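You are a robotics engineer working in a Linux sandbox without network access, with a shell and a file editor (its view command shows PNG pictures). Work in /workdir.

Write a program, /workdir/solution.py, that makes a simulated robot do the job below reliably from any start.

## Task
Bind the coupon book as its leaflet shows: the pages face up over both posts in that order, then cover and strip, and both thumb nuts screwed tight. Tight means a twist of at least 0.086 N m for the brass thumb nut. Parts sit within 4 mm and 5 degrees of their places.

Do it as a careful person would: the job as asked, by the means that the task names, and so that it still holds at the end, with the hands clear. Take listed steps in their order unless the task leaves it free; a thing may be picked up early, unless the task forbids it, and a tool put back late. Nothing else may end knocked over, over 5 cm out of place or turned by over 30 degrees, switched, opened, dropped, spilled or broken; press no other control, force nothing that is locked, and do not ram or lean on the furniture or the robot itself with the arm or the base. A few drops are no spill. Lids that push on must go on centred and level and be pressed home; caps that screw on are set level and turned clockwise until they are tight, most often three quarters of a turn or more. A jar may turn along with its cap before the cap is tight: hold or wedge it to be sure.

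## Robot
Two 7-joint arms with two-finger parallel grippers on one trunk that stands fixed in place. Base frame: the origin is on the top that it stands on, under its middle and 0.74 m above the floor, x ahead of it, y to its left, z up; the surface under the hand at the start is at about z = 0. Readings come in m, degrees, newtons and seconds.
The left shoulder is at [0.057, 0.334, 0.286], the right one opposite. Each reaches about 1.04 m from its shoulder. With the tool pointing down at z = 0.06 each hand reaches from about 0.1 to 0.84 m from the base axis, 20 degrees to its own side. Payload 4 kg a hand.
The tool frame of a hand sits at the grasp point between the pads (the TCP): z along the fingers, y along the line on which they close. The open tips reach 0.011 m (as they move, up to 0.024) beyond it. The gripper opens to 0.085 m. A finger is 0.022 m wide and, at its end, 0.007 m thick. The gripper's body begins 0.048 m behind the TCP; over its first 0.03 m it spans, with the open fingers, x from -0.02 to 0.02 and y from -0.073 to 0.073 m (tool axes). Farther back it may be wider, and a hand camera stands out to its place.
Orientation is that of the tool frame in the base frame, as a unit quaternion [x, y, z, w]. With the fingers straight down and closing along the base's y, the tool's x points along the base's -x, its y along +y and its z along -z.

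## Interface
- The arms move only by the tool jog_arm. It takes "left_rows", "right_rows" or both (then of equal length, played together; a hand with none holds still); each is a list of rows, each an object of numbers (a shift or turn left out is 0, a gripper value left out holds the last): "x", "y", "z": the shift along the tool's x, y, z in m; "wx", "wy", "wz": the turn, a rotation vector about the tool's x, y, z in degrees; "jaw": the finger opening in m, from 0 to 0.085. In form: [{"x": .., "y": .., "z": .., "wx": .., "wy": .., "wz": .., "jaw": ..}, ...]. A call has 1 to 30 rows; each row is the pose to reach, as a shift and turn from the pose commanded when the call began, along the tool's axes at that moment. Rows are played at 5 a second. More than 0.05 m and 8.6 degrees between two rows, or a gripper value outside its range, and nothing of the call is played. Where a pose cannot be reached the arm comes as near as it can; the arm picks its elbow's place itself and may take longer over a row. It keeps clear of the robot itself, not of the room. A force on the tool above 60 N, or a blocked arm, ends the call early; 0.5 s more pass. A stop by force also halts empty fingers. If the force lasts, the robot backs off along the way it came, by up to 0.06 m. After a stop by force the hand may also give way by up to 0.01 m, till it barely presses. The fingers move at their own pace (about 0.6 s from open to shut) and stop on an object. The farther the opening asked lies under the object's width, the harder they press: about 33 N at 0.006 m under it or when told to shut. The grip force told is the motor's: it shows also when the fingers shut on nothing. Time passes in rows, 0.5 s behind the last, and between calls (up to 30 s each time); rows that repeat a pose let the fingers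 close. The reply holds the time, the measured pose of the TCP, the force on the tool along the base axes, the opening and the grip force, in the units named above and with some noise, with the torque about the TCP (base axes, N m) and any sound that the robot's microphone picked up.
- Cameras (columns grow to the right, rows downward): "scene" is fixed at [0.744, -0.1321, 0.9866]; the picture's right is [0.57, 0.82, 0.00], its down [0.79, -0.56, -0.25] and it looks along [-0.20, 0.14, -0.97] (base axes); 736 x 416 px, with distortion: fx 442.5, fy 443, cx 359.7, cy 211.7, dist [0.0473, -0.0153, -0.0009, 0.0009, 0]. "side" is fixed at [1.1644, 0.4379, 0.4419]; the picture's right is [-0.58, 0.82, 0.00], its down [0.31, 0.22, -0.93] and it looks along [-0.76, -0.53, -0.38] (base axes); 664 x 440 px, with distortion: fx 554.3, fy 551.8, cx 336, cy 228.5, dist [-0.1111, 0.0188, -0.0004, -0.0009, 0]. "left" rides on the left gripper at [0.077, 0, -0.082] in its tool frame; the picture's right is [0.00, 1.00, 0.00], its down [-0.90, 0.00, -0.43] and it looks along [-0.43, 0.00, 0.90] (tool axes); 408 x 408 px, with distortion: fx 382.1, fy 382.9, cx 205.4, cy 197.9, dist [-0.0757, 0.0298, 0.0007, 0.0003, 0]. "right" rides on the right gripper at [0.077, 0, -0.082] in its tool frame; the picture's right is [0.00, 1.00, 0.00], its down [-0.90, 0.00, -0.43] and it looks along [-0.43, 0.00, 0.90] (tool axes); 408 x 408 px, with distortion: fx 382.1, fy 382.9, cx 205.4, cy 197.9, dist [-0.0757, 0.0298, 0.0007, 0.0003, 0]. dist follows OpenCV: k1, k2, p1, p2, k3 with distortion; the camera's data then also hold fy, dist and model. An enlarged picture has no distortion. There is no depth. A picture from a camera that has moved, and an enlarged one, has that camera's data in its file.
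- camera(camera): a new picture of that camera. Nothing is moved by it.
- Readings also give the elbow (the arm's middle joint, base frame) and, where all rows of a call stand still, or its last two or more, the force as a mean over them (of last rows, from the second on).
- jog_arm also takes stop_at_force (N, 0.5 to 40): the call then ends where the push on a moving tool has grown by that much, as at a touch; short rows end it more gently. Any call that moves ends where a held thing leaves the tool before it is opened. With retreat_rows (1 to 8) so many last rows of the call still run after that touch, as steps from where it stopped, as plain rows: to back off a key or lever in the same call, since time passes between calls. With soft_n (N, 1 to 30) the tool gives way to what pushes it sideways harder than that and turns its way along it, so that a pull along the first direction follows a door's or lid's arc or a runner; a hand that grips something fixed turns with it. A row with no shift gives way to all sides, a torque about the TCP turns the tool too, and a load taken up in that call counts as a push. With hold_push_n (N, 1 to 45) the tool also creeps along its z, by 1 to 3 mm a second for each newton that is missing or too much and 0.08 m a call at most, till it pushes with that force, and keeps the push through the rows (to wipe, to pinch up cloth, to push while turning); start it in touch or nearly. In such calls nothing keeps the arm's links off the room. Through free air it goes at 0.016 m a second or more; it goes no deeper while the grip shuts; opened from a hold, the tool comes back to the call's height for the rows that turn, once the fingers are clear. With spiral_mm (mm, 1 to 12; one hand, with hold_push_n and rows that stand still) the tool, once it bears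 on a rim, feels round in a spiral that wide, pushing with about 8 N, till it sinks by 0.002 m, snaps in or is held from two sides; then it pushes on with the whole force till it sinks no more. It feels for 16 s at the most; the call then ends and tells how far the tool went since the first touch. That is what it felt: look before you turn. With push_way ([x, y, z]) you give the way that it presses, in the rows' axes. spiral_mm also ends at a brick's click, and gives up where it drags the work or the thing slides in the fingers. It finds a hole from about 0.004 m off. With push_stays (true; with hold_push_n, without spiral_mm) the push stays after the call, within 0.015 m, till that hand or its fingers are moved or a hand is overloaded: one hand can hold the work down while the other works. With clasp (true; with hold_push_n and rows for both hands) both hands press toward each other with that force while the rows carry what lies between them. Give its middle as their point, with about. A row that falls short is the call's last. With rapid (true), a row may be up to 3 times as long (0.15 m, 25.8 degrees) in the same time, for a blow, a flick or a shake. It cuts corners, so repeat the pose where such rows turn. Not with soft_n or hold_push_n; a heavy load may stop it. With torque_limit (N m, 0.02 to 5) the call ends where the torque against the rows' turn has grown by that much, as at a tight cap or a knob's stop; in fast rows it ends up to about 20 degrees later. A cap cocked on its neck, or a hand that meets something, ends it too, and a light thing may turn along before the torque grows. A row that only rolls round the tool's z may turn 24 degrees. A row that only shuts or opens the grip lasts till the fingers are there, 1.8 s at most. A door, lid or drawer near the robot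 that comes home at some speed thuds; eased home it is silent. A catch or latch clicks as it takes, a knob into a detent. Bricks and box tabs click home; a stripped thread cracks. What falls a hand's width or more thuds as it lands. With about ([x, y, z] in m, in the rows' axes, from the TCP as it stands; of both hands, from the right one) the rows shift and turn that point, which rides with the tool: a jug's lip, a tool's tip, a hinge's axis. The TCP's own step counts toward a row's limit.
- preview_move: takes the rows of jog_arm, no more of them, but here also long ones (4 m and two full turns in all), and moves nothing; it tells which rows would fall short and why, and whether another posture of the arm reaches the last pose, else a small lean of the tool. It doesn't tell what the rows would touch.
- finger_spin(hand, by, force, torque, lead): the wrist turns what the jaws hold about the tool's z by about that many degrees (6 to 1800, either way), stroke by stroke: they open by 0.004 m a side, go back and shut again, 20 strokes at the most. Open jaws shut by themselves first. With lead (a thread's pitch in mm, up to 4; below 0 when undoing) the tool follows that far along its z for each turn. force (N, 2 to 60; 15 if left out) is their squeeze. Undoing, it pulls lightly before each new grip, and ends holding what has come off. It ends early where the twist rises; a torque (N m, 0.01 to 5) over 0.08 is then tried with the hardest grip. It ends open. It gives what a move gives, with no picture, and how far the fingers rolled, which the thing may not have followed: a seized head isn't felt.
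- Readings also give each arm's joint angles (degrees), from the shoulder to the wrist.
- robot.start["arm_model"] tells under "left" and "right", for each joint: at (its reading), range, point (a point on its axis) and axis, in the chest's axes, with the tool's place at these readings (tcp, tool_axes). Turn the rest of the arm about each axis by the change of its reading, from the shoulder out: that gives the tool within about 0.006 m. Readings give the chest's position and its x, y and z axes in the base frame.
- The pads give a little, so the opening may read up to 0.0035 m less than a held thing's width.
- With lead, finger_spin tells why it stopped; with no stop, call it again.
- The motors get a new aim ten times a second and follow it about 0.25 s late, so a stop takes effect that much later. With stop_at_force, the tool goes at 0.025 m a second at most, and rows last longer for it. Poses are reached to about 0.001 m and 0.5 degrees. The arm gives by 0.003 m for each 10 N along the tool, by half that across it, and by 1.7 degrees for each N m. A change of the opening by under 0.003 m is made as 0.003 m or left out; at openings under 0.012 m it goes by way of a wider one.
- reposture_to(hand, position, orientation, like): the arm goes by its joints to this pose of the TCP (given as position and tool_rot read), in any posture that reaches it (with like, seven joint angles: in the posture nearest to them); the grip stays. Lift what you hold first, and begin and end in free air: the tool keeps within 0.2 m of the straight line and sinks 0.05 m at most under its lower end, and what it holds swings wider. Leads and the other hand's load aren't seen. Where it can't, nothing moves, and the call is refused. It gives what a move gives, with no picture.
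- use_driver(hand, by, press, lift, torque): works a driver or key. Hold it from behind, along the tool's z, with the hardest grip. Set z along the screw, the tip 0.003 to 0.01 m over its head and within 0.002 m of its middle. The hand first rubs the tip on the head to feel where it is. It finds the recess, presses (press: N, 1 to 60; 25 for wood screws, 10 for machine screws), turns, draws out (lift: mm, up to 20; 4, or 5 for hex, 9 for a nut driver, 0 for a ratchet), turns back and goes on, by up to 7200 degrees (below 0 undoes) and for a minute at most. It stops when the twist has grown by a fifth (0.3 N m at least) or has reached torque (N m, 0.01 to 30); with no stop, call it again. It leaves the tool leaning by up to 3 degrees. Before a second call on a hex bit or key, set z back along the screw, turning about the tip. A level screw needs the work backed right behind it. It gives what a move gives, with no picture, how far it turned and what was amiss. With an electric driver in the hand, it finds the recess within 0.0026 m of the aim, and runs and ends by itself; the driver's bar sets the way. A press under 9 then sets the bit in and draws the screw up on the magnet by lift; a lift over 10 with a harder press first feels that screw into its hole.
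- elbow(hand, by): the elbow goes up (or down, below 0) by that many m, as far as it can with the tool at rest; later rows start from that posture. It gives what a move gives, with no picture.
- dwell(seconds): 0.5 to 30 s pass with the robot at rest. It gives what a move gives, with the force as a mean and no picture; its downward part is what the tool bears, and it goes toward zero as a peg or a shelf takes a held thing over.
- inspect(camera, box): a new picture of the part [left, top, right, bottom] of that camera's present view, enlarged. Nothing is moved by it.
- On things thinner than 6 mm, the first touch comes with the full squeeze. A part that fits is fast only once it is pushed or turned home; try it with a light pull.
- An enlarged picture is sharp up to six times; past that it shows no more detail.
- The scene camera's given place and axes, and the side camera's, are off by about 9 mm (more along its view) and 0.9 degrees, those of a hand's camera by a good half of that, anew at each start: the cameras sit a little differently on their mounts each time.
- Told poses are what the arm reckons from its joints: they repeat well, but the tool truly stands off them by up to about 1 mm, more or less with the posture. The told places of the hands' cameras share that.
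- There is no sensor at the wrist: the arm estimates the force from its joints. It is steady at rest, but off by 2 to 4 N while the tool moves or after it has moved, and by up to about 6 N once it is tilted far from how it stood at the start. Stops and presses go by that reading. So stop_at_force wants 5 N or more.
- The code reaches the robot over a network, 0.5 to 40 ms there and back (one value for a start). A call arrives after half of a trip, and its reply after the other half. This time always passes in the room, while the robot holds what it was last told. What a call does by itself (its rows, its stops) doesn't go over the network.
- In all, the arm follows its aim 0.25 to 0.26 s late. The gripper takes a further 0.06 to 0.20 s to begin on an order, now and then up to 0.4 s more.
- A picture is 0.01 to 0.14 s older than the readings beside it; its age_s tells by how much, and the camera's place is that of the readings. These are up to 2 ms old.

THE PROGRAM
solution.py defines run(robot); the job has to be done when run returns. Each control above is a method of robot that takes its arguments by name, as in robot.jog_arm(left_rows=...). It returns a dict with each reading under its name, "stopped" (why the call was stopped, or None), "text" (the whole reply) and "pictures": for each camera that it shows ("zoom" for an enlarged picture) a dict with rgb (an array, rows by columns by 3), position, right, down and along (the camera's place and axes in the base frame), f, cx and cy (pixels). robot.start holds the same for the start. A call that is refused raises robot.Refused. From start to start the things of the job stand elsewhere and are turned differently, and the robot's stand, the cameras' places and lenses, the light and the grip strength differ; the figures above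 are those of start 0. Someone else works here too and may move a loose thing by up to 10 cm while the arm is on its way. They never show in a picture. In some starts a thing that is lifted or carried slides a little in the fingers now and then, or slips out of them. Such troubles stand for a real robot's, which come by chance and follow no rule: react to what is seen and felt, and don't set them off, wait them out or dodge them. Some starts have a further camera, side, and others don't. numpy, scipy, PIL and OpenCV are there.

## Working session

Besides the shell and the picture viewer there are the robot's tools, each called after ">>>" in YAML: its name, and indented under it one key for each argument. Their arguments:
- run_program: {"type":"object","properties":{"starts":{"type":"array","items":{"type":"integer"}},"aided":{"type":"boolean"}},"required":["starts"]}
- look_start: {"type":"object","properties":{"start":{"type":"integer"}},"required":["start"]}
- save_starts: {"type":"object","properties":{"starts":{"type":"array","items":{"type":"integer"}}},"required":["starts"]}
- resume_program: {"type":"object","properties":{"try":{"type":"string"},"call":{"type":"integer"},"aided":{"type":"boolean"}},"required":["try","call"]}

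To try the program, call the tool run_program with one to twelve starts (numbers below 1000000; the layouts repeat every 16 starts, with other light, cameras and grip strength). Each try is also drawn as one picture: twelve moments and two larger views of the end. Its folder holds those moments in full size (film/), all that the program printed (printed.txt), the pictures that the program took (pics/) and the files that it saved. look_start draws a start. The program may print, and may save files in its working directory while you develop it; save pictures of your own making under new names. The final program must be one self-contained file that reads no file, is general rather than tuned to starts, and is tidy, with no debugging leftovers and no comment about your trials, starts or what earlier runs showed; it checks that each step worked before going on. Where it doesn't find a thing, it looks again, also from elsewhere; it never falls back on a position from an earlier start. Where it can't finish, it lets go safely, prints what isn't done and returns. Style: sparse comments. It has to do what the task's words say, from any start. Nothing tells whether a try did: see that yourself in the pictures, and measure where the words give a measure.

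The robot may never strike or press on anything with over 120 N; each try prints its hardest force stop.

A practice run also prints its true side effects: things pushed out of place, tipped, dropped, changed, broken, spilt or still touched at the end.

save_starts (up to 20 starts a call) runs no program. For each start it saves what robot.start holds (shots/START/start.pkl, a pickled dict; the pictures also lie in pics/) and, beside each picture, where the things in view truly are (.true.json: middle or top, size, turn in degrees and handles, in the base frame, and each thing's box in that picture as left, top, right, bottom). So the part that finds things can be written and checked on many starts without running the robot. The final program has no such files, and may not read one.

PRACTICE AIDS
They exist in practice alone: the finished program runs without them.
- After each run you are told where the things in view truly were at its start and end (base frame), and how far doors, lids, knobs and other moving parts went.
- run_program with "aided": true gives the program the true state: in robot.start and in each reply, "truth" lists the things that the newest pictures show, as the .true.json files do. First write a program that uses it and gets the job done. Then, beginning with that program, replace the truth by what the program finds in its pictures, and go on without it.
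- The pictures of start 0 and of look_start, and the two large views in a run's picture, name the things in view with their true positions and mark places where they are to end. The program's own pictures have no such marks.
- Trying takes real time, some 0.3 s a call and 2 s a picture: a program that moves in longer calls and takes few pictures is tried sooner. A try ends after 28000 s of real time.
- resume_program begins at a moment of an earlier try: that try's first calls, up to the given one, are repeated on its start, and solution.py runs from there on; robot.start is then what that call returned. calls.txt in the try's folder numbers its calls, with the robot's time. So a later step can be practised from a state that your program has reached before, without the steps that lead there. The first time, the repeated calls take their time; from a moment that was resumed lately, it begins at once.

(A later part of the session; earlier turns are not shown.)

```bash
cd /workdir; sed -n 400,900p dev/p3_task.py; cat dev/p9_dev.py; cat dev/x2.py
```

```text
        high = view.slide(T, self.stack + 5 * MM)
        return high if BACK.box(*apply(inverse(self.book), high[:3, 3])[:2]) else T

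    def by_post(self, T, reach):
        return min(apart(T[:2, 3], post) for post in apply(self.book, BACK.holes)) < reach

    def look_from(self, hand, point, yaw, size):
        """A close picture of point, with the camera out toward yaw."""
        goal = upright(point, max(CARRY, point[2] + 0.05), yaw) @ shift(-0.01)
        self.travel(hand, self.hover(hand, goal[:2, 3], goal[2, 3], yaw))
        return hand.look(point, size)

    def open_end_down(self, hand, T, views):
        """Turn the nut's frame so that its bore lies on the -z side."""
        if lean(T) < 45:
            shades = [bore_shade(view, T) for view in views]
            note('shade top', shades)  # dev
            return T @ FLIP if min(shades) < 0.6 else T
        ends = sorted((T, T @ FLIP), key=lambda end: hand.strain(upright(T[:2, 3], 0, heading(end, 2))))
        shades = []
        for end in ends:
            ahead = apply(end, [0, 0, 0.016])
            if ahead[2] < self.stack and BACK.box(*apply(inverse(self.book), ahead)[:2]):
                # The book hides this end: it is the open one unless the other is.
                shades.append(0.7)
                continue
            view = self.look_from(hand, ahead, heading(end, 2), 0.08)
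            shades.append(bore_shade(view, fit(NUT, end, [view], reaches=(1.5, 1, 0.7), slack=(1, 1, 1, 3, 3, 3))[0]))
            note('shade end', shades)  # dev
            if shades[-1] < 0.5:
                break
        return ends[int(np.argmin(shades))] @ FLIP

    # ---- picking up

    def pick(self, hand, part, T, attempt):
        """Take the part and lift it. Gives the grasp and the part's pose in the tool's frame, which may be None."""
        options = []
        for grasp in (nut_grasps if part is NUT else strip_grasps if part is STRIP else sheet_grasps)(part, T):
            room = self.clearance(grasp.pose, (grasp.width, grasp.width + 11 * MM), T[:2, 3])
            crowding = 2 * ramp(-room, -4 * MM, 0) + 6 * ramp(-room, -1 * MM, 4 * MM)
            options.append((hand.strain(grasp.pose) + grasp.cost + crowding, crowding, grasp))
        least = min(crowding for _, crowding, _ in options)
        options = [grasp for _, crowding, grasp in sorted(options, key=lambda option: option[0]) if crowding < least + 5]
        grasp = options[2 * (attempt // 2) % len(options)]
        G, opening = grasp.pose, grasp.width + 11 * MM
        note('grasp', part.name, G[:3, 3] * 1000, heading(G), lean(G @ FLIP), 'room', self.clearance(G, (grasp.width, opening), T[:2, 3]) * 1000, 'roll', hand.roll(G), 'of', len(options), grasp[1:])  # dev
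        back_off = (22 if part in SMALL else 16) * MM
        if not self.travel(hand, G @ shift(z=-back_off), jaw=opening):
            return grasp, None
        seen, met = fit(part, T, [hand.look_at(part, T)], reaches=(2, 1.5, 1, 0.7), slack=(1.5, 1.5, 1.5, 2, 2, 2))
        note('still there', (seen - T)[:3, 3] * 1000, met)  # dev
        if met < 0.35 and attempt % 3 < 2:
            return grasp, None
        if met > 0.6:
            G, T = (shift(*(seen - T)[:2, 3]) @ pose for pose in (G, T))
        hand.anchor()
        # The open fingers are shorter: go as deep as they will be when shut, to feel the ground.
        growth = tip_reach(grasp.width) - tip_reach(opening)
        if hand.feel(G @ shift(z=3 * MM - back_off), G @ shift(z=growth)):
            hand.move(G)
        else:
            short = -apply(inverse(G), hand.pose[:3, 3])[2] + growth
            note('touched early', short * 1000)  # dev
            if short > 4 * MM:
                hand.move(G @ shift(z=-back_off - 10 * MM))
                return grasp, None
            hand.move(G @ shift(z=-short))
        if not hand.clasp(grasp.width):
            hand.let_go()
            return grasp, None
        held = inverse(hand.pose) @ T
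        held[1, 3] = 0
        self.carried = hand, part, held
        hand.move(raised(hand.aim, 15 * MM), step=8 * MM)
        return grasp, held if hand.holds() else None

    def held_pose(self, hand, part, held, views):
        """How the part lies in the fingers now: its pose in the tool's frame, or None."""
        if not hand.holds():
            return None
        slack = (3, 1, 1.5, 3, 3, 3) if part in SMALL else (6, 2, 6, 3, 8, 3)
        best, most = None, 0.4
        for tip, x, z in itertools.product((0, -12, 12), (0, -4, 4, -9, 9), (0, 3, -3)):
            start = shift(x * MM, 0, z * MM) @ shift(*held[:3, 3]) @ turn('y', tip) @ shift(*-held[:3, 3]) @ held
            T, met = fit(part, hand.pose @ start, views, reaches=(3, 2, 1.5, 1, 0.7, 0.5), slack=slack)
            worth = met - 0.02 * np.hypot(x, z) - 0.005 * abs(tip)
            if worth > most:
                best, most = T, worth
            if met > 0.72 and best is T:
                break
        if best is None:
            return None
        best = inverse(hand.pose) @ best
        if part is NUT:
            # The fingers hide its sides, so its distance can't be seen.
            sight = best[:3, 3] - apply(inverse(hand.pose), views[0].pose[:3, 3])
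            best[:3, 3] += sight * (held[2, 3] - best[2, 3]) / sight[2]
        note('held', part.name, best[:3, 3] * 1000, np.degrees(untwist(best @ FLIP)[3:]), most, (x, z, tip), 'was', held[:3, 3] * 1000)  # dev
        return best

    def lay_down(self, hand, part, held, tip=0.0):
        """Put the held part back, or on a free spot of the board with the hand tipped so far. Gives the spot."""
        width = hand.width
        spots = [(x, y) for x in (-0.13, -0.11, -0.15) for y in (0, 0.03, -0.03)] if part in SMALL else []
        spots += [(x, hand.side * y) for x in (-0.08, 0.0) for y in (-0.31, 0.31)]
        options = [(0, self.homes[part] @ inverse(held), self.homes[part][:3, 3])] if part in self.homes else []
        for x, y in spots:
            spot = apply(self.book, [x, y, 0])
            room = min([apart(spot, xy) for xy in self.loose if apart(xy, hand.pose[:2, 3]) > 20 * MM] + [0.06])
            for yaw in heading(self.book) + (np.arange(0, 360, 30) if tip else np.zeros(1)):
                G = upright(spot, 0, yaw) @ turn('y', tip)
                G = shift(*(spot - apply(G, held[:3, 3]))[:2]) @ G
                lowest = min(fingertips(G, width)[:, 2].min() - 2 * MM, apply(G @ held, part.hull)[:, 2].min())
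                G = raised(G, BOARD_TOP - lowest)
                room_hand = self.clearance(G, (width, width + 11 * MM), hand.pose[:2, 3])
                # Tipped outward the wrist would straighten, and tipped inward reach its end.
                wrist = tip / 60 * abs(abs(wrap(yaw - hand.bearing(G))) - 105) / 30
                crowding = 8 * ramp(-room_hand, -7 * MM, 0) + 4 * ramp(-room, -0.06, -0.03)
                options.append((hand.strain(G) + wrist + crowding, G, spot))
        options.sort(key=lambda option: option[0])
        for _, G, spot in options[:16]:
            over = upright(G[:2, 3], CARRY, heading(G, 1) + 90)
            above = raised(G, 35 * MM)
            note('lay', _, G[:3, 3] * 1000, heading(over), hand.roll(G))  # dev
            if not self.travel(hand, over):
                if not hand.holds():
                    break
                continue
            if not hand.reaches(raised(G, 60 * MM), G):
                continue
            if hand.move(raised(G, 60 * MM), above, raised(G, 12 * MM), step=25 * MM):
                hand.wait()
                hand.feel(raised(G, -6 * MM), force=7, step=2 * MM)
                hand.move(raised(hand.aim, 0.4 * MM))
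                hand.grip(width + 8 * MM)
                hand.move(hand.aim @ shift(z=-25 * MM), raised(G, 70 * MM), over, step=25 * MM)
                return level(spot, 0, heading(self.book))
            hand.move(raised(G, 70 * MM), over)
            if not hand.holds():
                break
        if hand.holds():
            if tip:
                return self.lay_down(hand, part, held)
            raise Unfinished(f'no place was found to put the {part.name} down')
        return level(hand.pose[:2, 3], 0, heading(self.book))

    # ---- binding

    def sight_posts(self, hand, view, posts):
        """The posts' tips as this view has them, for the back has some play in its jig. None if they don't show."""
        ends, best, most = Posts(posts), None, 0.55
        for x, y in sorted(itertools.product(range(-3, 4), repeat=2), key=np.linalg.norm):
            T, met = fit(ends, hand.book @ shift(x * MM, y * MM), [view], reaches=(1.5, 1.2, 1, 0.7, 0.5, 0.4),
                         slack=(1.5, 1.5, 0.7, 0.3, 0.1, 1))
            if met > most:
                best, most = T, met
            if most > 0.72:
                break
        note('posts', None if best is None else (apply(inverse(hand.book), apply(best, ends.tips)) - ends.tips).ravel() * 1000, most, (x, y))  # dev
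        return None if best is None else apply(best, ends.tips)

    def look_at_posts(self, hand, part):
        close = hand.look(apply(hand.book, Posts().tips).mean(0), 0.08)
        return [close] if part in SMALL else [close, hand.look(settled=True)]

    def over(self, hand, part, held, tips, gap):
        """The tool's pose that holds the part level, its holes this far above the tips."""
        T = level(tips.mean(0), tips[:, 2].mean() + part.thick / 2 + gap, heading(hand.book))
        if part is NUT:
            return T @ turn('z', -90 - heading(inverse(held), 1)) @ inverse(held)
        T = level(T[:2, 3], T[2, 3], np.degrees(np.arctan2(*(tips[1] - tips[0])[1::-1])) - 90)
        G = T @ shift(-part.holes[0, 0]) @ inverse(held)
        return T @ turn('z', 180) @ inverse(held) if part is STRIP and G[:2, 0] @ T[:2, 0] < 0 else G

    def align(self, hand, part, held, posts):
        """Sight the held part and the posts together, and come down to just above them.

        Gives the part's pose in the tool's frame, the posts' tips and the tool's pose at first touch.
        """
        expected = apply(hand.book, Posts(posts).tips)
        aside = shift(*(-12 * MM * hand.book[:3, 0]))
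        for _ in range(4):
            if not self.travel(hand, aside @ self.over(hand, part, held, expected, 14 * MM)):
                return None
            views = self.look_at_posts(hand, part)
            before, held = held, self.held_pose(hand, part, held, views)
            if held is None or lean(held @ FLIP) > 30:
                return None
            self.carried = hand, part, held
            change = untwist(inverse(before) @ held)
            if np.linalg.norm(change[:3]) < 3 * MM and np.linalg.norm(change[3:5]) < 0.05:
                break
        tips = self.sight_posts(hand, views[0], posts)
        if tips is None and not self.book_checked:
            return None
        tips = expected if tips is None else tips
        hand.book = shift(*(tips - expected).mean(0)[:2]) @ hand.book
        touch = self.over(hand, part, held, tips, 0)
        for gap in (8, 5, 2.5):
            hand.anchor()
            if not hand.move(raised(touch, gap * MM), step=5 * MM):
                return None
        hand.anchor()
        return held, tips, touch

    def thread(self, hand, part, held, posts):
        """Lower the held part over the posts, and let go if it is over them."""
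        # A nut that has missed is tipped in the fingers, and has to be taken anew.
        lower, goes = (self.lower_nut, 1) if part is NUT else (self.lower_plate, 3)
        for _ in range(goes):
            aligned = self.align(hand, part, held, posts)
            if aligned is None:
                return
            held, tips, touch = aligned
            if lower(hand, part, held, tips, touch):
                hand.let_go()
                return
            hand.move(raised(touch, 10 * MM), step=8 * MM)

    def lower_plate(self, hand, part, held, tips, touch):
        top = tips[:, 2].mean()
        room = fingertips(touch, part.width)[:, 2].min() - max(self.stack, JIG_TOP) - MM
        hand.feel(raised(touch, 0.7 * MM), raised(touch, -min(top - self.stack - 0.5 * MM, room)), force=7, step=2.5 * MM)
        held = self.held_pose(hand, part, held, [hand.look_at(part, shift(*tips.mean(0)), 0.08)])
        if held is None:
            return False
        holes = apply(hand.pose @ held, part.holes)
        sunk = top - holes[:, 2].max() + part.thick / 2
        note('sunk', sunk * 1000, 'holes', (holes.mean(0) - tips.mean(0))[:2] * 1000)  # dev
        return sunk > 2.2 * MM and apart(holes.mean(0), tips.mean(0)) < 2.5 * MM

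    def lower_nut(self, hand, part, held, tips, touch):
        """Over its post the nut sinks about 3 mm, and the thread takes hold of it."""
        hand.feel(raised(touch, 0.7 * MM), raised(touch, -7 * MM), force=7, step=1.5 * MM)
        sunk = touch[2, 3] - hand.pose[2, 3]
        note('sunk', sunk * 1000)  # dev
        if not hand.holds():
            return False
        if 2 * MM < sunk < 3.6 * MM:
            return True
        # A light pull tells: if the nut has caught, the book comes along.
        pressed, heights = hand.aim, []
        for goal in (pressed, raised(pressed, 4 * MM)):
            hand.move(goal, step=2 * MM)
            strip = self.sight_strip(hand, self.look_at_posts(hand, part)[0], (0.7, 0.7, 4, 3, 2, 0.7))
            heights.append(apply(strip, apply(inverse(self.seat(hand, STRIP)), tips))[0, 2])
        note('pull', (heights[1] - heights[0]) * 1000)  # dev
        caught = heights[1] - heights[0] > 1.7 * MM
        if caught:
            hand.move(pressed, step=2 * MM)
        return caught

    def seat(self, hand, part):
        """Where the plate belongs."""
        return level(apply(hand.book, [HOLE_X - part.holes[0, 0], 0, 0]), self.stack + part.thick / 2, heading(hand.book))

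    def sight_strip(self, hand, view, slack):
        """The pose of the strip on the posts."""
        T, met = best_lift(STRIP, self.seat(hand, STRIP), view, (0, 2, 4), slack)
        return T if met > 0.25 else self.seat(hand, STRIP)

    def sight_plate(self, hand, part):
        """The pose of a plate that was let go on or near the book, or None."""
        seat = self.seat(hand, part)
        self.travel(hand, upright(apply(hand.book, [0.03, 0, 0]), CARRY, heading(seat)), jaw=0.085)
        view = hand.look_at(part, seat)
        if part is STRIP:
            T, met = best_lift(STRIP, seat, view, (0, 4, 8), (3, 3, 5, 5, 5, 3))
            return T if met > 0.5 and walnut_shows(view, T) else self.measure_small(hand, part, seat, 0.04)
        T = self.fit_sheet(part, view, seat[:2, 3], 0.05, seat[2, 3])
        return self.measure_sheet(hand, part, seat, 0.05) if T is None else T

    def seated(self, hand, part):
        """Whether the plate lies over both posts. It is pressed down if it hangs."""
        for _ in range(3):
            T = self.sight_plate(hand, part)
            if T is None:
                return False
            holes = apply(inverse(self.seat(hand, part)) @ T, part.holes)
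            off = holes[holes[:, 1].argsort()] - part.holes
            note('seated', part.name, off.ravel() * 1000, lean(T))  # dev
            if abs(off[:, :2]).max() > 2.5 * MM:
                return False
            if off[:, 2].max() < 1.8 * MM and lean(T) < 3:
                return True
            spot = apply(hand.book, [HOLE_X - (0 if part is STRIP else 0.016), 0, 0])
            press = upright(spot, self.stack + part.thick + tip_reach(0), heading(hand.book))
            self.travel(hand, raised(press, 35 * MM), jaw=0.0)
            hand.feel(raised(press, -2 * MM), force=8)
            hand.move(raised(press, 35 * MM))
        return False

    def nut_gap(self, hand, post):
        """How far the nut on this post stands above the strip, or None if there is none."""
        strip = self.seat(hand, STRIP)
        self.travel(hand, upright(strip[:2, 3], CARRY + 10 * MM, heading(strip)), jaw=0.085)
        view = hand.look(raised(strip, 5 * MM)[:3, 3], 0.08)
        seat = level(apply(hand.book, BACK.holes[post]), self.stack + STRIP.thick + NUT_HEIGHT / 2, 0)
        seat = shift(*(self.sight_strip(hand, view, (1.5, 1.5, 1.5, 0.5, 0.5, 1)) - strip)[:3, 3]) @ seat
        T, met = best_lift(NUT, seat, view, (0, 2, 4, 7), (0.7, 0.7, 3, 2, 2, 1))
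        return T[2, 3] - seat[2, 3] if met > 0.45 and apart(T[:2, 3], seat[:2, 3]) < 2.5 * MM else None

    def spin(self, hand, post, by, torque):
        """Turn the nut on this post. True if its twist rose to the torque."""
        G = upright(apply(hand.book, BACK.holes[post]), self.stack + STRIP.thick + 4 * MM + tip_reach(NUT.width), 0)
        roll = 50 - 80 * hand.side * np.sign(by)
        G = G @ turn('z', hand.side * (roll - hand.roll(G)))
        if apart(hand.aim[:2, 3], G[:2, 3]) > 4 * MM or hand.aim[2, 3] > G[2, 3] + 10 * MM:
            self.travel(hand, raised(G, 22 * MM), jaw=NUT.width + 10 * MM)
            hand.anchor()
            if not hand.feel(raised(G, 16 * MM), G):
                hand.move(raised(G, 22 * MM))
                return False
        else:
            hand.unwind(roll)
            hand.move(G)
        hand.anchor()
        hand.move(G)
        reply = hand.call('finger_spin', by=by, force=15, torque=torque, lead=0.8 * np.sign(by))
        note('spin', by, torque, reply.get('fingers rolled'), reply['stopped'], hand.pose[:3, 3] * 1000, lean(hand.pose @ FLIP), reply[hand.name + '_joint angles'], reply['time_s'])  # dev
        hand.unwind(np.clip(hand.wound(), -100, 180))
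        return 'twist' in (reply['stopped'] or '')

    def tighten(self, hand, post):
        """Run the nut down and tighten it. False if it is not on the post."""
        jammed = False
        for _ in range(3):
            if self.nut_gap(hand, post) is None:
                return False
            if jammed:
                self.spin(hand, post, -200, 0.25)
            stopped = any(self.spin(hand, post, 720, 0.12) for _ in range(4))
            if stopped:
                self.spin(hand, post, 60, 0.16)
            gap = self.nut_gap(hand, post)
            jammed = stopped and gap is not None and gap > 2.5 * MM
            if stopped and gap is not None and not jammed:
                return True
        raise Unfinished('a thumb nut would not screw tight')

    def fetch(self, part, near, attempt):
        """Pick the part up lying level, standing it up first if need be. Gives (hand, held, place)."""
        for _ in range(5):
            hand, T = self.find(part, near)
            on_battens = abs(T[2, 3] - BATTEN_TOP - part.thick / 2) < 1.5 * MM and lean(T) < 2
            if part not in SMALL and on_battens and apart(T[:2, 3], self.book[:2, 3]) > 0.07:
                self.homes[part] = T
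            grasp, held = self.pick(hand, part, T, attempt)
            if held is None or grasp.tip is None:
                return hand, held, T
            near = self.lay_down(hand, part, held, grasp.tip)
        return hand, None, near

    def bind(self, part, posts):
        """Put the part on the posts, trying again wherever it has got to. Gives the hand that did it."""
        near, self.book_checked = None, False
        for hand in self.hands:
            hand.misses = 0
        for attempt in range(12):
            hand, held, near = self.fetch(part, near, attempt)
            if held is None:
                hand.misses += 1
                continue
            self.thread(hand, part, held, posts)
            if hand.holds():
                hand.lift(CARRY)
                near = self.lay_down(*self.carried)
            else:
                near = level(apply(hand.pose, held[:3, 3]), 0, heading(self.book))
                if self.tighten(hand, *posts) if part is NUT else self.seated(hand, part):
                    return hand
            self.follow_book(hand)
        raise Unfinished(f'the {part.name} would not go over the posts')

    def run(self):
        for hand in self.hands:
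            self.unfold(hand)
        self.find_book()
        for sheet in PAGES + [COVER]:
            self.bind(sheet, [0, 1])
            self.top, self.stack = sheet, self.stack + sheet.thick
        self.bind(STRIP, [0, 1])
        self.bind(NUT, [0])
        hand = self.bind(NUT, [1])
        if not self.spin(hand, 0, 90, 0.12):
            self.tighten(hand, 0)

    def withdraw(self):
        """Put down what is still held, and take both hands away."""
        if self.carried and self.carried[0].holds():
            self.carried[0].lift(CARRY)
            self.lay_down(*self.carried)
        for hand in self.hands if self.book is not None else ():
            self.park(hand)


def run(robot):
    binder = Binder(robot)
    for step in (binder.run, binder.withdraw):
        try:
            step()
        except (Unfinished, robot.Refused) as trouble:
            print('Not done:', trouble)


import pickle as _pk
np.set_printoptions(precision=2, suppress=True, linewidth=250)
_LOG = open('log.txt', 'w'); _N = [0]
def note(*a):
    print(*[round(float(x), 3) if isinstance(x, (float, np.floating)) else x for x in a], file=_LOG, flush=True)
def keep_picture(hand, picture):
    _N[0] += 1
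    note('  picture', _N[0])
    _pk.dump(dict({k: v for k, v in picture.items() if k != 'rgb'}, hand=hand and (hand.name, hand.mount.copy(), hand.pose, hand.jaw)), open(f'v{_N[0]:03d}.pkl', 'wb'))
    cv2.imwrite(f'v{_N[0]:03d}.png', picture['rgb'][:, :, ::-1])


_look = Binder.look_at_posts
_count = {}
def _dropping(self, hand, part):
    rng = self.__dict__.setdefault('rng', np.random.default_rng(int(self.robot.start['pictures']['scene']['rgb'].sum()) % 100000))
    if 'due' not in self.__dict__:
        self.due = {PAGES[rng.integers(7)].name: {0}, 'cover': {0} if rng.random() < 0.4 else (), 'strip': {0} if rng.random() < 0.6 else (), 'nut': {int(rng.integers(2))}}
    if hand.aim[2, 3] > 0.07 and self.__dict__.pop('fresh', False):
        k = _count[part.name] = _count.get(part.name, -1) + 1
        if k in self.due.get(part.name, ()):
            off = rng.uniform(-1, 1, 2) * [0.02, 0.035] - [0.012, 0] if rng.random() < 0.6 else rng.uniform(-1, 1, 2) * [0.008, 0.012]
            note('INJECT drop', part.name, off * 1000)
            hand.move(shift(*(hand.book[:3, :2] @ off)) @ hand.aim)
            hand.grip(part.width + 8 * MM); hand.wait(); hand.move(raised(hand.aim, 0.02)); hand.grip(part.width - 6 * MM)
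    return _look(self, hand, part)
Binder.look_at_posts = _dropping
_thread = Binder.thread
def _fresh(self, *a):
    self.fresh = True
    return _thread(self, *a)
Binder.thread = _fresh
```

```bash
cd /workdir; ls runs | tail -30; cat dev/sum.sh; cat dev/load.py; grep -h "sunk" runs/02[01]*/log.txt | grep -v holes | sort -k2 -n | tr '\n' ' '
```

```text
013_start0
013_start15
013_start3
014_start3
015_start3
016_start3
017_start15
018_start18
018_start19
018_start20
018_start21
018_start31
019_start17
019_start23
019_start24
019_start28
019_start29
019_start42
020_start19
020_start24
021_start24
021_start33
021_start38
021_start39
021_start41
021_start43
021_start44
021_start45
021_start46
021_start58
#!/bin/bash
# short view of a log
grep -v "^  move.* $\|picture\|  grip.* $\|back view\|^candidate" /workdir/runs/$1/log.txt | sed 's/array//g; s/np.float64//g; s/  */ /g; s/: the force on the tool changed.*/ force/; s/\[ /[/g; s/ \]/]/g' | cut -c1-${2:-170}
import pickle, cv2, numpy as np
exec(open('/workdir/dev/p1_vision.py').read()); exec(open('/workdir/dev/p2_hand.py').read())
def note(*a): print(*[round(float(x), 3) if isinstance(x, (float, np.floating)) else x for x in a])
exec(open('/workdir/dev/p3_task.py').read())
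np.set_printoptions(precision=2, suppress=True, linewidth=250)
def load(run, n, mount=None):
    p = pickle.load(open(f'/workdir/runs/{run}/v{n:03d}.pkl', 'rb'))
    p['rgb'] = cv2.imread(f'/workdir/runs/{run}/v{n:03d}.png')[:, :, ::-1].copy()
    h = p['hand']
    v = View(p, (h[1].copy() if mount is None else mount), h[2], h[3]) if h else View(p)
    v.raw = p['rgb']
    return v
def draw(view, pts, img=None, col=(0,255,0), k=1):
    if img is None: img = cv2.resize(view.raw[:, :, ::-1].copy(), None, fx=k, fy=k, interpolation=cv2.INTER_CUBIC)
    for u in view.project(np.asarray(pts)):
        cv2.circle(img, tuple(int(round(((c + 0.5) * k - 0.5) * 16)) for c in u), 16, col, -1, cv2.LINE_AA, 4)
    return img
def edge_pts(part, view, T):
    eye = apply(inverse(T), view.pose[:3, 3])
    return apply(T, part.edges(eye, np.linalg.norm(eye) / view.f)[0])
def load5(start, name, mount):
    from scipy.spatial.transform import Rotation
    p = pickle.load(open(f'/workdir/runs/005_start{start}/{name}.pkl', 'rb'))
    t = p.get('tool'); tool = None
    if t:
        tool = shift(*t[0]); tool[:3, :3] = t[1]
    v = View(p, mount, tool, t[2] if t else None); v.raw = p['rgb']
    return v
sunk 0.911 sunk 1.428 sunk 1.514 sunk 2.595 sunk 3.012 sunk 3.086 sunk 3.108 sunk 3.352 sunk 3.446 sunk 3.473 sunk 3.525 sunk 3.599 sunk 3.762 sunk 3.885 sunk 3.955 sunk 4.411 
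```

```bash
cd /workdir; for r in runs/021_start33 runs/021_start44; do echo == $r; grep -n -B14 -A10 "^pull" $r/log.txt | cut -c1-230 | head -90; done
```

```text
== runs/021_start33
645-  picture 131
646-held nut [ 0.36 -0.06 21.01] [   0.08   -2.09 -134.22] 0.981 (0, 0, 0) was [ 0.52  0.   21.01]
647-posts [-0.15 -0.46  0.16] 0.921 (0, 0)
648-  move right [398.81  70.95  80.15] miss [-0.18 -0.03 -0.26] [-0.16  0.02  0.12] F [0.9, -1.9, 1.0] jaw 0.015 17.2 q [  25.   53.  -46.   85. -140.  -61. -125.] 1051.3 
649-  move right [398.81  70.95  77.15] miss [-0.26  0.06  0.44] [-0.16  0.02  0.12] F [0.7, -1.4, 1.4] jaw 0.015 17.1 q [  25.   53.  -46.   85. -140.  -61. -125.] 1052.0 
650-  move right [398.81  70.95  74.65] miss [-0.18 -0.03 -0.26] [-0.16  0.02  0.12] F [0.6, -0.8, 1.4] jaw 0.015 16.9 q [  25.   54.  -46.   85. -140.  -61. -125.] 1052.8 
651-  move right [398.81  70.95  65.15] miss [-0.23  0.48  3.03] [-0.05 -0.03  0.12] F [0.1, -1.4, 6.4] jaw 0.015 16.9 q [  25.   54.  -46.   85. -139.  -60. -125.] 1056.1 
652-sunk 3.955
653-  move right [398.81  70.95  65.15] miss [-0.3   0.41  3.03] [-0.05 -0.03  0.12] F [0.0, -1.3, 6.6] jaw 0.015 17.4 q [  25.   54.  -46.   85. -139.  -60. -125.] 1056.8 
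654-  picture 132
655-lifts strip [(array([ 0.03,  0.09, -0.64]), np.float64(1.3), 0.75), (array([-0.07,  0.15, -0.4 ]), np.float64(1.2), 0.75), (array([-0.02, -0.2 ,  6.58]), np.float64(0.3), 0.4)]
656-  move right [398.81  70.95  69.15] miss [-0.26 -0.38  0.05] [-0.2  -0.09  0.12] F [0.1, -0.3, 0.6] jaw 0.015 17.0 q [  25.   54.  -46.   85. -139.  -60. -125.] 1059.7 
657-  picture 133
658-lifts strip [(array([-0.04,  0.01, -0.02]), np.float64(1.2), 0.73), (array([-0.12,  0.09,  0.21]), np.float64(1.1), 0.74), (array([-0.13,  0.32,  0.64]), np.float64(0.7), 0.53)]
659:pull 0.682
660-  move right [398.81  70.95  82.15] miss [0.09 0.12 0.24] [-0.2  -0.09  0.12] F [0.4, -0.4, -2.3] jaw 0.015 16.9 q [  24.   53.  -46.   85. -140.  -62. -124.] 1062.4 
661-  move right [398.81  70.95  85.  ] miss [0.16 0.19 0.1 ] [-0.2  -0.09  0.12] F [0.7, -0.6, -2.3] jaw 0.015 17.0 q [  24.   53.  -46.   84. -140.  -62. -124.] 1063.2 
662-lay 0.488 [ 291.15 -234.4    35.9 ] 135.147 -67.896
663-  move right [ 291.15 -234.4    85.  ] miss [0.53 0.31 0.1 ] [-0.11  0.04  0.04] F [0.9, 0.7, -0.7] jaw 0.015 16.0 q [ -18.   28.  -53.  138. -134.  -32. -117.] 1067.0 
664-  preview every row is in reach
665-  move right [ 291.15 -234.4    47.9 ] miss [ 1.51 -2.4  13.84] [1.58 0.22 0.04] F [-1.5, -5.1, 51.2] jaw 0.015 17.3 q [ -11.   30.  -44.  141. -125.  -25. -125.] 1068.1 
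666-  move right [ 291.15 -234.4    85.  ] miss [ -0.92   0.91 -13.03] [-1.43 -0.15 -0.07] F [-0.8, -0.2, 1.1] jaw 0.014 16.0 q [ -14.   30.  -48.  138. -133.  -31. -119.] 1069.8 
667-lay 0.534 [566.39 -28.64  35.9 ] 135.147 -75.795
668-  move right [566.39 -28.64  85.  ] miss [-0.52  0.32 -1.9 ] [-0.    0.   -0.07] F [-1.0, 0.1, -1.5] jaw 0.014 15.5 q [  10.   58.  -46.   71. -138.  -67. -102.] 1074.0 
669-  preview every row is in reach
== runs/021_start44
442-  picture 89
443-held nut [-0.03  0.04 21.45] [  -1.72   -2.03 -150.45] 0.97 (0, 0, 0) was [-0.02  0.   21.45]
444-posts [-0.23  0.02  0.08] 0.91 (0, 0)
445-  move right [380.52 -80.66  80.51] miss [0.28 0.04 0.18] [-0.06 -0.16 -0.1 ] F [-2.6, -0.4, -0.1] jaw 0.015 18.2 q [   9.   41.  -45.  110. -138.  -47.  -78.] 545.3 
446-  move right [380.52 -80.66  77.51] miss [-0.42 -0.68 -0.49] [-0.18 -0.16  0.02] F [-3.1, 0.7, -0.2] jaw 0.015 18.9 q [  10.   41.  -45.  111. -138.  -47.  -79.] 546.0 
447-  move right [380.52 -80.66  75.01] miss [-0.01  0.26  0.68] [-0.06 -0.16 -0.1 ] F [-2.8, 0.4, -1.0] jaw 0.015 18.1 q [   9.   41.  -45.  111. -137.  -47.  -79.] 546.7 
448-  move right [380.52 -80.66  65.51] miss [ 0.24 -0.19  5.49] [-0.06 -0.28 -0.1 ] F [-3.1, 0.7, -2.0] jaw 0.015 18.8 q [  10.   42.  -44.  111. -137.  -46.  -79.] 549.5 stopped in row 11 (right hand): the force on the tool chan
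449-sunk 1.514
450-  move right [380.7 -80.3  71. ] miss [ 0.  -0.1  0.1] [ 0.  0. -0.] F [-3.1, 0.7, -2.0] jaw 0.015 18.7 q [  10.   42.  -44.  111. -137.  -46.  -79.] 550.2 
451-  picture 90
452-lifts strip [(array([0.24, 0.06, 2.12]), np.float64(1.0), 0.76), (array([0.15, 0.04, 2.26]), np.float64(1.0), 0.76), (array([0.07, 0.03, 2.4 ]), np.float64(1.0), 0.76)]
453-  move right [380.7 -80.3  75. ] miss [-0.19 -0.08  0.51] [-0.    0.11 -0.  ] F [-2.9, 1.6, -1.9] jaw 0.015 18.6 q [  10.   42.  -45.  111. -137.  -47.  -79.] 553.0 
454-  picture 91
455-lifts strip [(array([-0.04, -0.23, -1.17]), np.float64(0.7), 0.61), (array([-0.01,  0.13,  3.36]), np.float64(0.1), 0.42), (array([-0.09,  0.01,  3.49]), np.float64(0.1), 0.41)]
456:pull -3.287
457-  move right [380.52 -80.66  82.51] miss [-0.02 -0.06  0.19] [-0.18  0.07  0.24] F [-1.4, 0.3, -0.9] jaw 0.015 18.8 q [   9.   41.  -45.  111. -138.  -48.  -78.] 555.0 
458-  move right [380.52 -80.66  85.  ] miss [-0.4  -0.44  0.92] [-0.18  0.19  0.36] F [-1.2, -0.8, 0.3] jaw 0.015 18.7 q [   9.   40.  -46.  110. -138.  -48.  -78.] 555.7 
459-lay 0.021 [ 441.99 -409.86   36.37] -179.676 11.471
460-  move right [ 441.99 -409.86   85.  ] miss [0.31 0.14 0.4 ] [-0.23  0.34  0.02] F [-2.3, -0.9, -1.1] jaw 0.015 18.5 q [ -46.   40.  -50.  114. -136.  -46.  -30.] 559.7 
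461-  preview every row is in reach
462-  move right [ 441.99 -409.86   48.37] miss [ 3.1   2.76 14.41] [-0.    0.46  0.13] F [-4.1, -7.7, 33.6] jaw 0.017 21.2 q [ -44.   43.  -47.  115. -133.  -43.  -31.] 560.8 
463-  move right [ 441.99 -409.86   85.  ] miss [ -1.8   -2.74 -13.72] [ 0.12 -0.34 -0.09] F [-1.0, -1.1, -1.5] jaw 0.015 17.9 q [ -44.   42.  -48.  115. -135.  -45.  -31.] 562.5 
464-lay 0.032 [ 521.99 -409.41   36.37] -179.676 9.535
465-  move right [ 521.99 -409.41   85.  ] miss [-0.29 -0.11 -0.2 ] [-0.34  0.34  0.02] F [-1.9, -0.7, -0.9] jaw 0.015 18.1 q [ -39.   47.  -49.   99. -136.  -54.  -27.] 564.7 
466-  preview every row is in reach
```

```bash
cd /workdir; grep -l "^sunk 0.911" runs/*/log.txt; for f in runs/01[6-9]*/log.txt runs/02*/log.txt; do grep -H -B8 "^sunk [-0-9.]*$" $f | grep "held\|posts\|sunk" | sed 's/runs.//; s/.log.txt//' | cut -c1-150; done
```

```text
runs/021_start24/log.txt
016_start3-posts [-0.21 -0.4   0.02] 0.73 (-1.5, 0)
016_start3:sunk 0.552
017_start15-held nut [ 0.62  0.83 20.  ] [  3.2   -2.22 149.77] 0.934 (0, 0, 0) was [-0.14  0.   20.  ]
017_start15-posts [-0.33 -0.57  0.18] 0.78 (0, 0)
017_start15:sunk 2.541
017_start15-held nut [ 2.52  0.14 17.91] [  -2.89   -0.39 -150.26] 0.87 (0, 0, 0) was [-0.1   0.   17.91]
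017_start15-posts [-0.48 -0.49 -0.03] 0.726 (0, 0)
017_start15:sunk 0.359
017_start15-held nut [ 2.03 -0.03 17.95] [ -20.      4.51 -149.09] 0.795 (0, 3, 0) was [ 2.35  0.26 17.95]
017_start15-posts [ 0.53 -0.1  -0.27] 0.766 (0, 0)
017_start15:sunk 1.292
018_start18-held nut [ 0.65 -0.29 21.71] [  2.65  -2.06 150.14] 0.903 (0, 3, 0) was [ 0.81  0.   21.71]
018_start18-posts [-0.66 -0.24  0.12] 0.742 (0, 0)
018_start18:sunk 3.436
018_start18-held nut [ 3.41  0.15 21.21] [-22.35   0.1  176.66] 0.89 (0, 3, 0) was [ 3.34 -0.01 21.21]
018_start18-posts [-0.39  0.26 -0.02] 0.827 (0, 0)
018_start18:sunk -2.025
018_start19-held nut [-0.48  0.07 21.64] [  3.33   0.12 134.78] 0.95 (0, 0, 0) was [ 0.03  0.   21.64]
018_start19-posts [-0.38 -0.3   0.01] 0.79 (0, 0)
018_start19:sunk 0.802
018_start19-held nut [-0.21 -0.04 21.75] [   0.66    0.05 -179.18] 0.987 (0, 0, 0) was [ 0.42  0.   21.75]
018_start19-posts [-0.57 -0.1   0.09] 0.781 (0, 0)
018_start19:sunk 4.041
018_start19-held nut [-0.2   0.24 21.57] [  1.26  -1.18 150.03] 0.965 (0, 0, 0) was [-0.    0.   21.57]
018_start19-posts [-0.44  0.19  0.06] 0.78 (0, 0)
018_start19:sunk 3.417
018_start20-held nut [ 4.95 -0.07 21.11] [   2.86   -1.31 -133.29] 0.975 (0, 0, 0) was [ 3.6   0.   21.11]
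018_start20-posts [-0.78  0.68  0.19] 0.854 (0, 0)
018_start20:sunk 3.467
018_start20-held nut [ 0.36  0.12 21.89] [  1.29  -1.33 135.16] 0.977 (0, 0, 0) was [ 0.14  0.   21.89]
018_start20-posts [-0.3  -0.26 -0.01] 0.813 (0, 0)
018_start20:sunk 2.479
018_start21-held nut [ 0.78  0.05 21.68] [   0.26   -1.88 -136.63] 0.962 (0, 0, 0) was [ 0.31  0.   21.68]
018_start21-posts [-1.   -1.24 -0.08] 0.831 (-1.5, 0)
018_start21:sunk 2.982
018_start21-held nut [ 0.65  0.16 22.19] [  -0.91   -1.37 -150.21] 0.874 (0, 0, 0) was [ 0.21  0.   22.19]
018_start21-posts [-1.38 -1.21  0.09] 0.826 (-1.5, 0)
018_start21:sunk 2.784
018_start31-held nut [ 0.15 -0.19 21.8 ] [  2.75  -0.48 148.52] 0.949 (0, 0, 0) was [ 0.18  0.   21.8 ]
018_start31-posts [-0.48 -0.25  0.14] 0.782 (0, 0)
018_start31:sunk 3.128
018_start31-held nut [-0.73  0.42 21.68] [  -4.24    0.86 -149.18] 0.976 (0, 0, 0) was [-0.1   0.   21.68]
018_start31-posts [-0.08 -0.41  0.13] 0.819 (0, 0)
018_start31:sunk 3.136
021_start24-held nut [ 0.22  0.03 20.95] [  2.    -3.62 134.5 ] 0.985 (0, 0, 0) was [ 0.22  0.   20.95]
021_start24-posts [ 0.12 -0.12  0.09] 0.916 (0, 0)
021_start24:sunk 0.911
021_start33-held nut [-0.58 -0.06 21.17] [  -0.07   -4.49 -134.53] 0.987 (0, 0, 0) was [-0.09  0.   21.17]
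021_start33-posts [0.38 0.63 0.12] 0.924 (0, 0)
021_start33:sunk 3.352
021_start33-held nut [ 0.36 -0.06 21.01] [   0.08   -2.09 -134.22] 0.981 (0, 0, 0) was [ 0.52  0.   21.01]
021_start33-posts [-0.15 -0.46  0.16] 0.921 (0, 0)
021_start33:sunk 3.955
021_start38-held nut [-0.15  0.33 21.97] [  1.07  -0.74 166.  ] 0.983 (0, 0, 0) was [ 0.15  0.   21.97]
021_start38-posts [ 0.39 -0.44  0.02] 0.92 (0, 0)
021_start38:sunk 3.473
021_start38-held nut [-0.83  0.5  22.26] [  2.01  -1.41 133.53] 0.978 (0, 0, 0) was [ 0.08  0.   22.26]
021_start38-posts [-0.02 -0.66  0.08] 0.915 (0, 0)
021_start38:sunk 3.599
021_start41-held nut [ 6.13 -0.06 21.42] [   0.21   -1.26 -166.33] 0.978 (0, 0, 0) was [ 5.96  0.   21.42]
021_start41-posts [ 1.14 -0.42  0.  ] 0.957 (0, 0)
021_start41:sunk 2.595
021_start41-held nut [ 0.44 -0.39 21.73] [  3.19  -3.64 135.51] 0.952 (0, 0, 0) was [ 0.28  0.   21.73]
021_start41-posts [0.3  0.26 0.1 ] 0.961 (0, 0)
021_start41:sunk 3.012
021_start43-held nut [ 0.12  0.44 21.34] [  -8.83    1.31 -133.99] 0.96 (0, 0, 0) was [ 0.16  0.   21.34]
021_start43-posts [ 0.02 -0.34  0.08] 0.88 (0, 0)
021_start43:sunk 3.885
021_start43-held nut [ 1.58  0.01 21.32] [  -4.97    1.1  -149.8 ] 0.963 (0, 0, 0) was [ 2.02  0.   21.32]
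021_start43-posts [-0.54 -0.42  0.07] 0.846 (0, 0)
021_start43:sunk 3.446
021_start44-held nut [-0.03  0.04 21.45] [  -1.72   -2.03 -150.45] 0.97 (0, 0, 0) was [-0.02  0.   21.45]
021_start44-posts [-0.23  0.02  0.08] 0.91 (0, 0)
021_start44:sunk 1.514
021_start45-held nut [ 0.25  0.55 22.18] [  6.13  -3.61 117.16] 0.88 (0, 0, 0) was [ 0.22  0.   22.18]
021_start45-posts [-0.45  0.18  0.04] 0.797 (0, 0)
021_start45:sunk 3.762
021_start45-held nut [ 0.31  0.5  22.42] [  -2.41   -1.11 -178.56] 0.944 (0, 0, 0) was [ 0.36  0.   22.42]
021_start45-posts [-2.01 -0.51  0.1 ] 0.752 (-1, 0)
021_start45:sunk 1.428
021_start46-held nut [ 0.31  0.22 21.9 ] [   0.99   -3.81 -132.98] 0.984 (0, 0, 0) was [-0.18  0.   21.9 ]
021_start46-posts [-0.05 -0.05  0.16] 0.932 (0, 0)
021_start46:sunk 3.525
021_start46-held nut [ 6.54  0.74 21.84] [ -1.28  -3.08 135.86] 0.924 (0, 0, 0) was [ 6.34  0.   21.84]
021_start46-posts [0.18 0.2  0.13] 0.935 (0, 0)
021_start46:sunk 4.411
021_start58-held nut [ 0.75  0.08 21.89] [  -0.72   -8.   -136.06] 0.97 (0, 0, 0) was [-0.13  0.   21.89]
021_start58-posts [ 0.07 -0.34  0.14] 0.929 (0, 0)
021_start58:sunk 3.086
021_start58-held nut [-0.35  0.17 22.06] [  5.98   3.06 120.85] 0.962 (0, 0, 0) was [ 0.    0.   22.06]
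021_start58-posts [ 0.01 -0.44  0.18] 0.881 (0, 0)
021_start58:sunk 3.108
```

```bash
cd /workdir; grep -n -B22 -A22 "^sunk 0.911" runs/021_start24/log.txt | cut -c1-220; echo; grep -n -B12 -A12 "^sunk 0.802" runs/018_start19/log.txt | cut -c1-220
```

```text
453-  move left [537.02  46.18  85.  ] miss [-0.97 -0.51 -0.5 ] [-0.22  0.08 -0.01] F [-0.5, -1.2, 0.0] jaw 0.085 0.0 q [   4.   58.  -55.   79. -131.  -67.  -25.] 615.8 
454-  picture 101
455-  move left [537.01  59.04  85.  ] miss [ 0.65 -0.32 -0.2 ] [0.32 0.12 0.21] F [-0.8, -2.1, -1.2] jaw 0.085 0.1 q [  10.   51.  -37.   81. -147.  -59.  -94.] 620.2 
456-  picture 102
457-fit nut [528.22  52.    15.55] 90.735 3.002 [0.8  0.39 0.56 0.54 0.39 0.39 0.6  0.8  0.38 0.57 0.54 0.39 0.39 0.6 ]
458-shade top [1.0194776058197021, 1.010204553604126]
459-grasp nut [528.22  52.    37.41] 135.0 0.0 room 7.511 roll 14.102 of 154 (0.015, 0.0, None)
460-  move left [528.22  52.    59.41] miss [-0.51 -0.06  0.39] [ 0.06 -0.15  0.08] F [-0.4, -2.4, -0.7] jaw 0.026 0.1 q [   3.   60.  -55.   83. -128.  -64.  -23.] 626.6 
461-  picture 103
462-still there [-0.26  0.49  0.51] 0.806
463-  move left [527.96  52.49  36.92] miss [ 0.23 -0.81 -0.42] [ 0.11 -0.04  0.23] F [-1.3, -1.4, 0.2] jaw 0.026 0.0 q [   4.   62.  -53.   84. -127.  -62.  -24.] 631.2 
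464-  move left [527.96  52.49  37.41] miss [ 0.23 -0.81 -0.71] [ 0.11 -0.04  0.23] F [-1.4, -1.3, -0.2] jaw 0.026 0.1 q [   4.   62.  -53.   84. -127.  -62.  -24.] 631.9 
465-  grip 0.009 -> 0.015 21.4 [-1.2, -1.3, 0.1] 
466-  move left [527.96  52.49  52.41] miss [-0.26 -0.74 -0.71] [ 0.11 -0.04  0.23] F [-1.0, -2.4, -1.2] jaw 0.015 21.7 q [   3.   60.  -54.   83. -128.  -64.  -23.] 635.0 
467-  move left [392.18 117.72  85.92] miss [ 0.32 -0.58 -0.05] [-0.22  0.13 -0.01] F [-1.4, -2.6, -0.1] jaw 0.015 22.0 q [   3.   40.  -47.  112. -137.  -49.  -75.] 638.5 
468-  picture 104
469-held nut [ 0.22  0.03 20.95] [  2.    -3.62 134.5 ] 0.985 (0, 0, 0) was [ 0.22  0.   20.95]
470-posts [ 0.12 -0.12  0.09] 0.916 (0, 0)
471-  move left [380.06 117.75  80.01] miss [-0.27  0.27 -0.39] [ 0.21  0.22 -0.01] F [0.1, -2.4, -0.2] jaw 0.015 22.0 q [   4.   40.  -46.  114. -136.  -48.  -77.] 641.4 
472-  move left [380.06 117.75  77.01] miss [0.24 0.32 0.41] [ 0.21  0.11 -0.01] F [-1.5, -1.4, -0.2] jaw 0.015 21.6 q [   5.   40.  -46.  114. -136.  -47.  -78.] 642.1 
473-  move left [380.06 117.75  74.51] miss [-0.76 -0.95 -0.06] [ 0.21  0.11 -0.01] F [-1.4, -2.1, 0.5] jaw 0.015 22.1 q [   5.   41.  -46.  114. -136.  -47.  -78.] 642.8 
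474-  move left [380.06 117.75  65.01] miss [ 0.29 -0.12  6.09] [ 0.21  0.11 -0.01] F [-1.7, -1.7, 0.7] jaw 0.015 22.6 q [   5.   41.  -45.  114. -135.  -46.  -78.] 645.6 stopped in row 11 (left hand): the force on the t
475:sunk 0.911
476-  move left [380.3 117.5  71.1] miss [-0.  0.  0.] [ 0.   -0.    0.11] F [-2.0, -1.6, 0.6] jaw 0.015 22.2 q [   5.   41.  -45.  114. -135.  -46.  -78.] 646.3 
477-  picture 105
478-lifts strip [(array([-0.08,  0.19, -0.92]), np.float64(1.4), 0.73), (array([-0.19, -0.03, -0.75]), np.float64(1.4), 0.74), (array([0.15, 0.09, 6.51]), np.float64(1.0), 0.53)]
479-  move left [380.3 117.5  75.1] miss [0.4  0.4  0.02] [0.   0.11 0.12] F [-1.3, -2.4, -1.1] jaw 0.015 21.4 q [   5.   41.  -46.  114. -136.  -47.  -78.] 649.2 
480-  picture 106
481-lifts strip [(array([ 0.09,  0.27, -0.96]), np.float64(1.6), 0.75), (array([-0.01,  0.26, -0.79]), np.float64(1.6), 0.75), (array([0.06, 0.01, 6.72]), np.float64(1.1), 0.6)]
482-pull -0.12
483-  move left [380.06 117.75  82.01] miss [ 0.24  0.27 -0.4 ] [-0.37 -0.01 -0.01] F [-1.0, -2.3, -1.5] jaw 0.015 21.6 q [   4.   40.  -47.  114. -137.  -47.  -77.] 651.0 
484-  move left [380.06 117.75  85.  ] miss [ 0.44  0.35 -0.09] [-0.37  0.11 -0.01] F [-0.9, -0.7, -1.5] jaw 0.015 21.7 q [   4.   40.  -47.  114. -137.  -48.  -76.] 651.8 
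485-lay 0.022 [439.3  410.06  36.01] -179.974 11.227
486-  move left [439.3  410.06  85.  ] miss [-0.6  -0.04 -0.3 ] [0.11 0.11 0.09] F [-1.7, -2.9, 0.0] jaw 0.015 21.7 q [ -46.   41.  -51.  114. -135.  -46.  -31.] 655.3 
487-  preview every row is in reach
488-  move left [439.3  410.06  48.01] miss [-0.9   0.06 -0.81] [ 0.   -0.11  0.09] F [-1.7, -2.8, 0.3] jaw 0.015 21.3 q [ -43.   44.  -46.  116. -130.  -41.  -35.] 656.4 
489-  move left [439.3  410.06  30.01] miss [-1.01 -0.04  6.49] [ 0.   -0.11  0.09] F [-1.4, -1.6, 0.8] jaw 0.015 22.0 q [ -42.   46.  -45.  116. -129.  -40.  -36.] 660.0 stopped in row 10 (left hand): the force on the t
490-  move left [438.3 410.1  36.9] miss [ 0.1 -0.2 -0.4] [-0.  0. -0.] F [-1.5, -1.5, 0.6] jaw 0.015 21.5 q [ -42.   46.  -45.  116. -129.  -40.  -36.] 660.8 
491-  grip 0.023 -> 0.023 0.1 [-1.3, -1.5, 0.2] 
492-  move left [439.3  410.06  85.  ] miss [0.6  0.66 0.  ] [ 0.   -0.11  0.09] F [-1.5, -2.4, 1.0] jaw 0.023 0.1 q [ -46.   41.  -50.  114. -136.  -47.  -30.] 663.6 
493-  move left [469.22 100.1  130.  ] miss [ 0.78 -0.09  1.  ] [ 0.   -0.23  0.09] F [-1.1, -2.2, -0.3] jaw 0.085 0.1 q [  -1.   43.  -50.   95. -143.  -60.  -61.] 666.3 
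494-  picture 107
495-sheet cover [439.42 100.17  27.1 ] 179.892 0.25 0.922
496-book (array([-0.56,  0.19]), np.float64(-0.13378140838620883))
497-  move left [464.08 410.1  120.  ] miss [-0.28 -0.2  -0.6 ] [-0.23 -0.23  0.09] F [0.2, -2.0, -1.0] jaw 0.085 0.1 q [ -46.   40.  -54.  108. -140.  -54.  -26.] 670.8 

361-  move left [622.67  35.03  36.74] miss [ 0.12 -0.35 -0.54] [-0.18 -0.42 -0.06] F [-0.2, -0.2, -0.7] jaw 0.026 0.0 q [   9.   69.  -52.   58. -130.  -72.   -8.] 501.4 
362-  move left [622.67  35.03  37.22] miss [ 0.12 -0.35 -0.92] [-0.18 -0.42 -0.06] F [-0.2, -0.3, -0.7] jaw 0.026 0.0 q [   9.   69.  -52.   58. -130.  -72.   -8.] 502.2 
363-  grip 0.011 -> 0.015 18.5 [0.2, -0.9, 0.6] 
364-  move left [622.67  35.03  52.22] miss [-0.38 -0.42 -0.52] [-0.18 -0.42 -0.06] F [-0.2, -0.3, -1.6] jaw 0.015 17.9 q [   9.   68.  -52.   58. -130.  -74.   -8.] 504.8 
365-  move left [391.24 118.49  86.62] miss [ 0.79 -1.44  1.03] [ 0.17 -0.34 -0.48] F [-0.3, -0.7, -1.3] jaw 0.015 18.2 q [   3.   38.  -45.  114. -138.  -44.  -73.] 508.9 
366-  picture 77
367-held nut [-0.48  0.07 21.64] [  3.33   0.12 134.78] 0.95 (0, 0, 0) was [ 0.03  0.   21.64]
368-posts [-0.38 -0.3   0.01] 0.79 (0, 0)
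369-  move left [379.01 118.68  80.6 ] miss [-0.41 -0.52  0.  ] [ 0.1  -0.61 -0.48] F [0.5, -0.7, -0.8] jaw 0.015 17.7 q [   4.   38.  -44.  117. -137.  -42.  -75.] 512.0 
370-  move left [379.01 118.68  77.6 ] miss [-0.5   0.48  0.02] [ 0.1  -0.61 -0.48] F [-0.3, 0.3, -1.3] jaw 0.015 17.7 q [   5.   38.  -44.  117. -137.  -42.  -76.] 512.7 
371-  move left [379.01 118.68  75.1 ] miss [ 0.2  -0.43  0.48] [ 0.1  -0.61 -0.48] F [0.1, -0.2, -1.2] jaw 0.015 17.9 q [   5.   38.  -44.  117. -136.  -42.  -76.] 513.5 
372-  move left [379.01 118.68  65.6 ] miss [0.4  0.76 6.2 ] [ 0.1  -0.61 -0.48] F [-0.1, -0.6, 0.6] jaw 0.015 17.9 q [   5.   39.  -43.  117. -136.  -41.  -76.] 516.1 stopped in row 11 (left hand): the force on the tool
373:sunk 0.802
374-  move left [379.2 117.8  71.8] miss [ 0.1 -0.  -0. ] [-0. -0. -0.] F [0.0, -0.4, 0.4] jaw 0.015 17.5 q [   5.   39.  -43.  117. -136.  -41.  -76.] 516.9 
375-  picture 78
376-strip on posts [ 0.09  0.14 -0.36] 0.964 [0.73 0.73 0.52]
377-  move left [379.2 117.8  75.8] miss [ 0.19 -0.5  -0.12] [-0. -0. -0.] F [-0.7, 0.5, -1.3] jaw 0.015 18.6 q [   5.   38.  -44.  117. -137.  -42.  -76.] 519.8 
378-  picture 79
379-strip on posts [ 0.14  0.34 -0.05] 2.008 [0.79 0.78 0.35]
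380-pull 0.335
381-  move left [379.01 118.68  82.6 ] miss [-0.31 -1.02 -0.1 ] [0.01 0.3  0.33] F [-0.5, 0.5, -1.3] jaw 0.015 17.9 q [   5.   37.  -44.  117. -137.  -41.  -77.] 521.7 
382-  move left [379.01 118.68  85.  ] miss [-0.1  -0.62 -0.  ] [-0.11  0.18  0.33] F [-0.8, 0.1, -1.2] jaw 0.015 17.8 q [   4.   37.  -44.  117. -137.  -42.  -76.] 522.4 
383-lay 0.023 [439.37 409.76  35.86] -179.963 11.171
384-  move left [439.37 409.76  85.  ] miss [-1.66 -1.45 -0.7 ] [-0.11 -0.    0.42] F [-0.4, -1.0, -0.4] jaw 0.015 17.7 q [ -46.   40.  -49.  115. -137.  -45.  -30.] 526.0 
385-  preview every row is in reach
```

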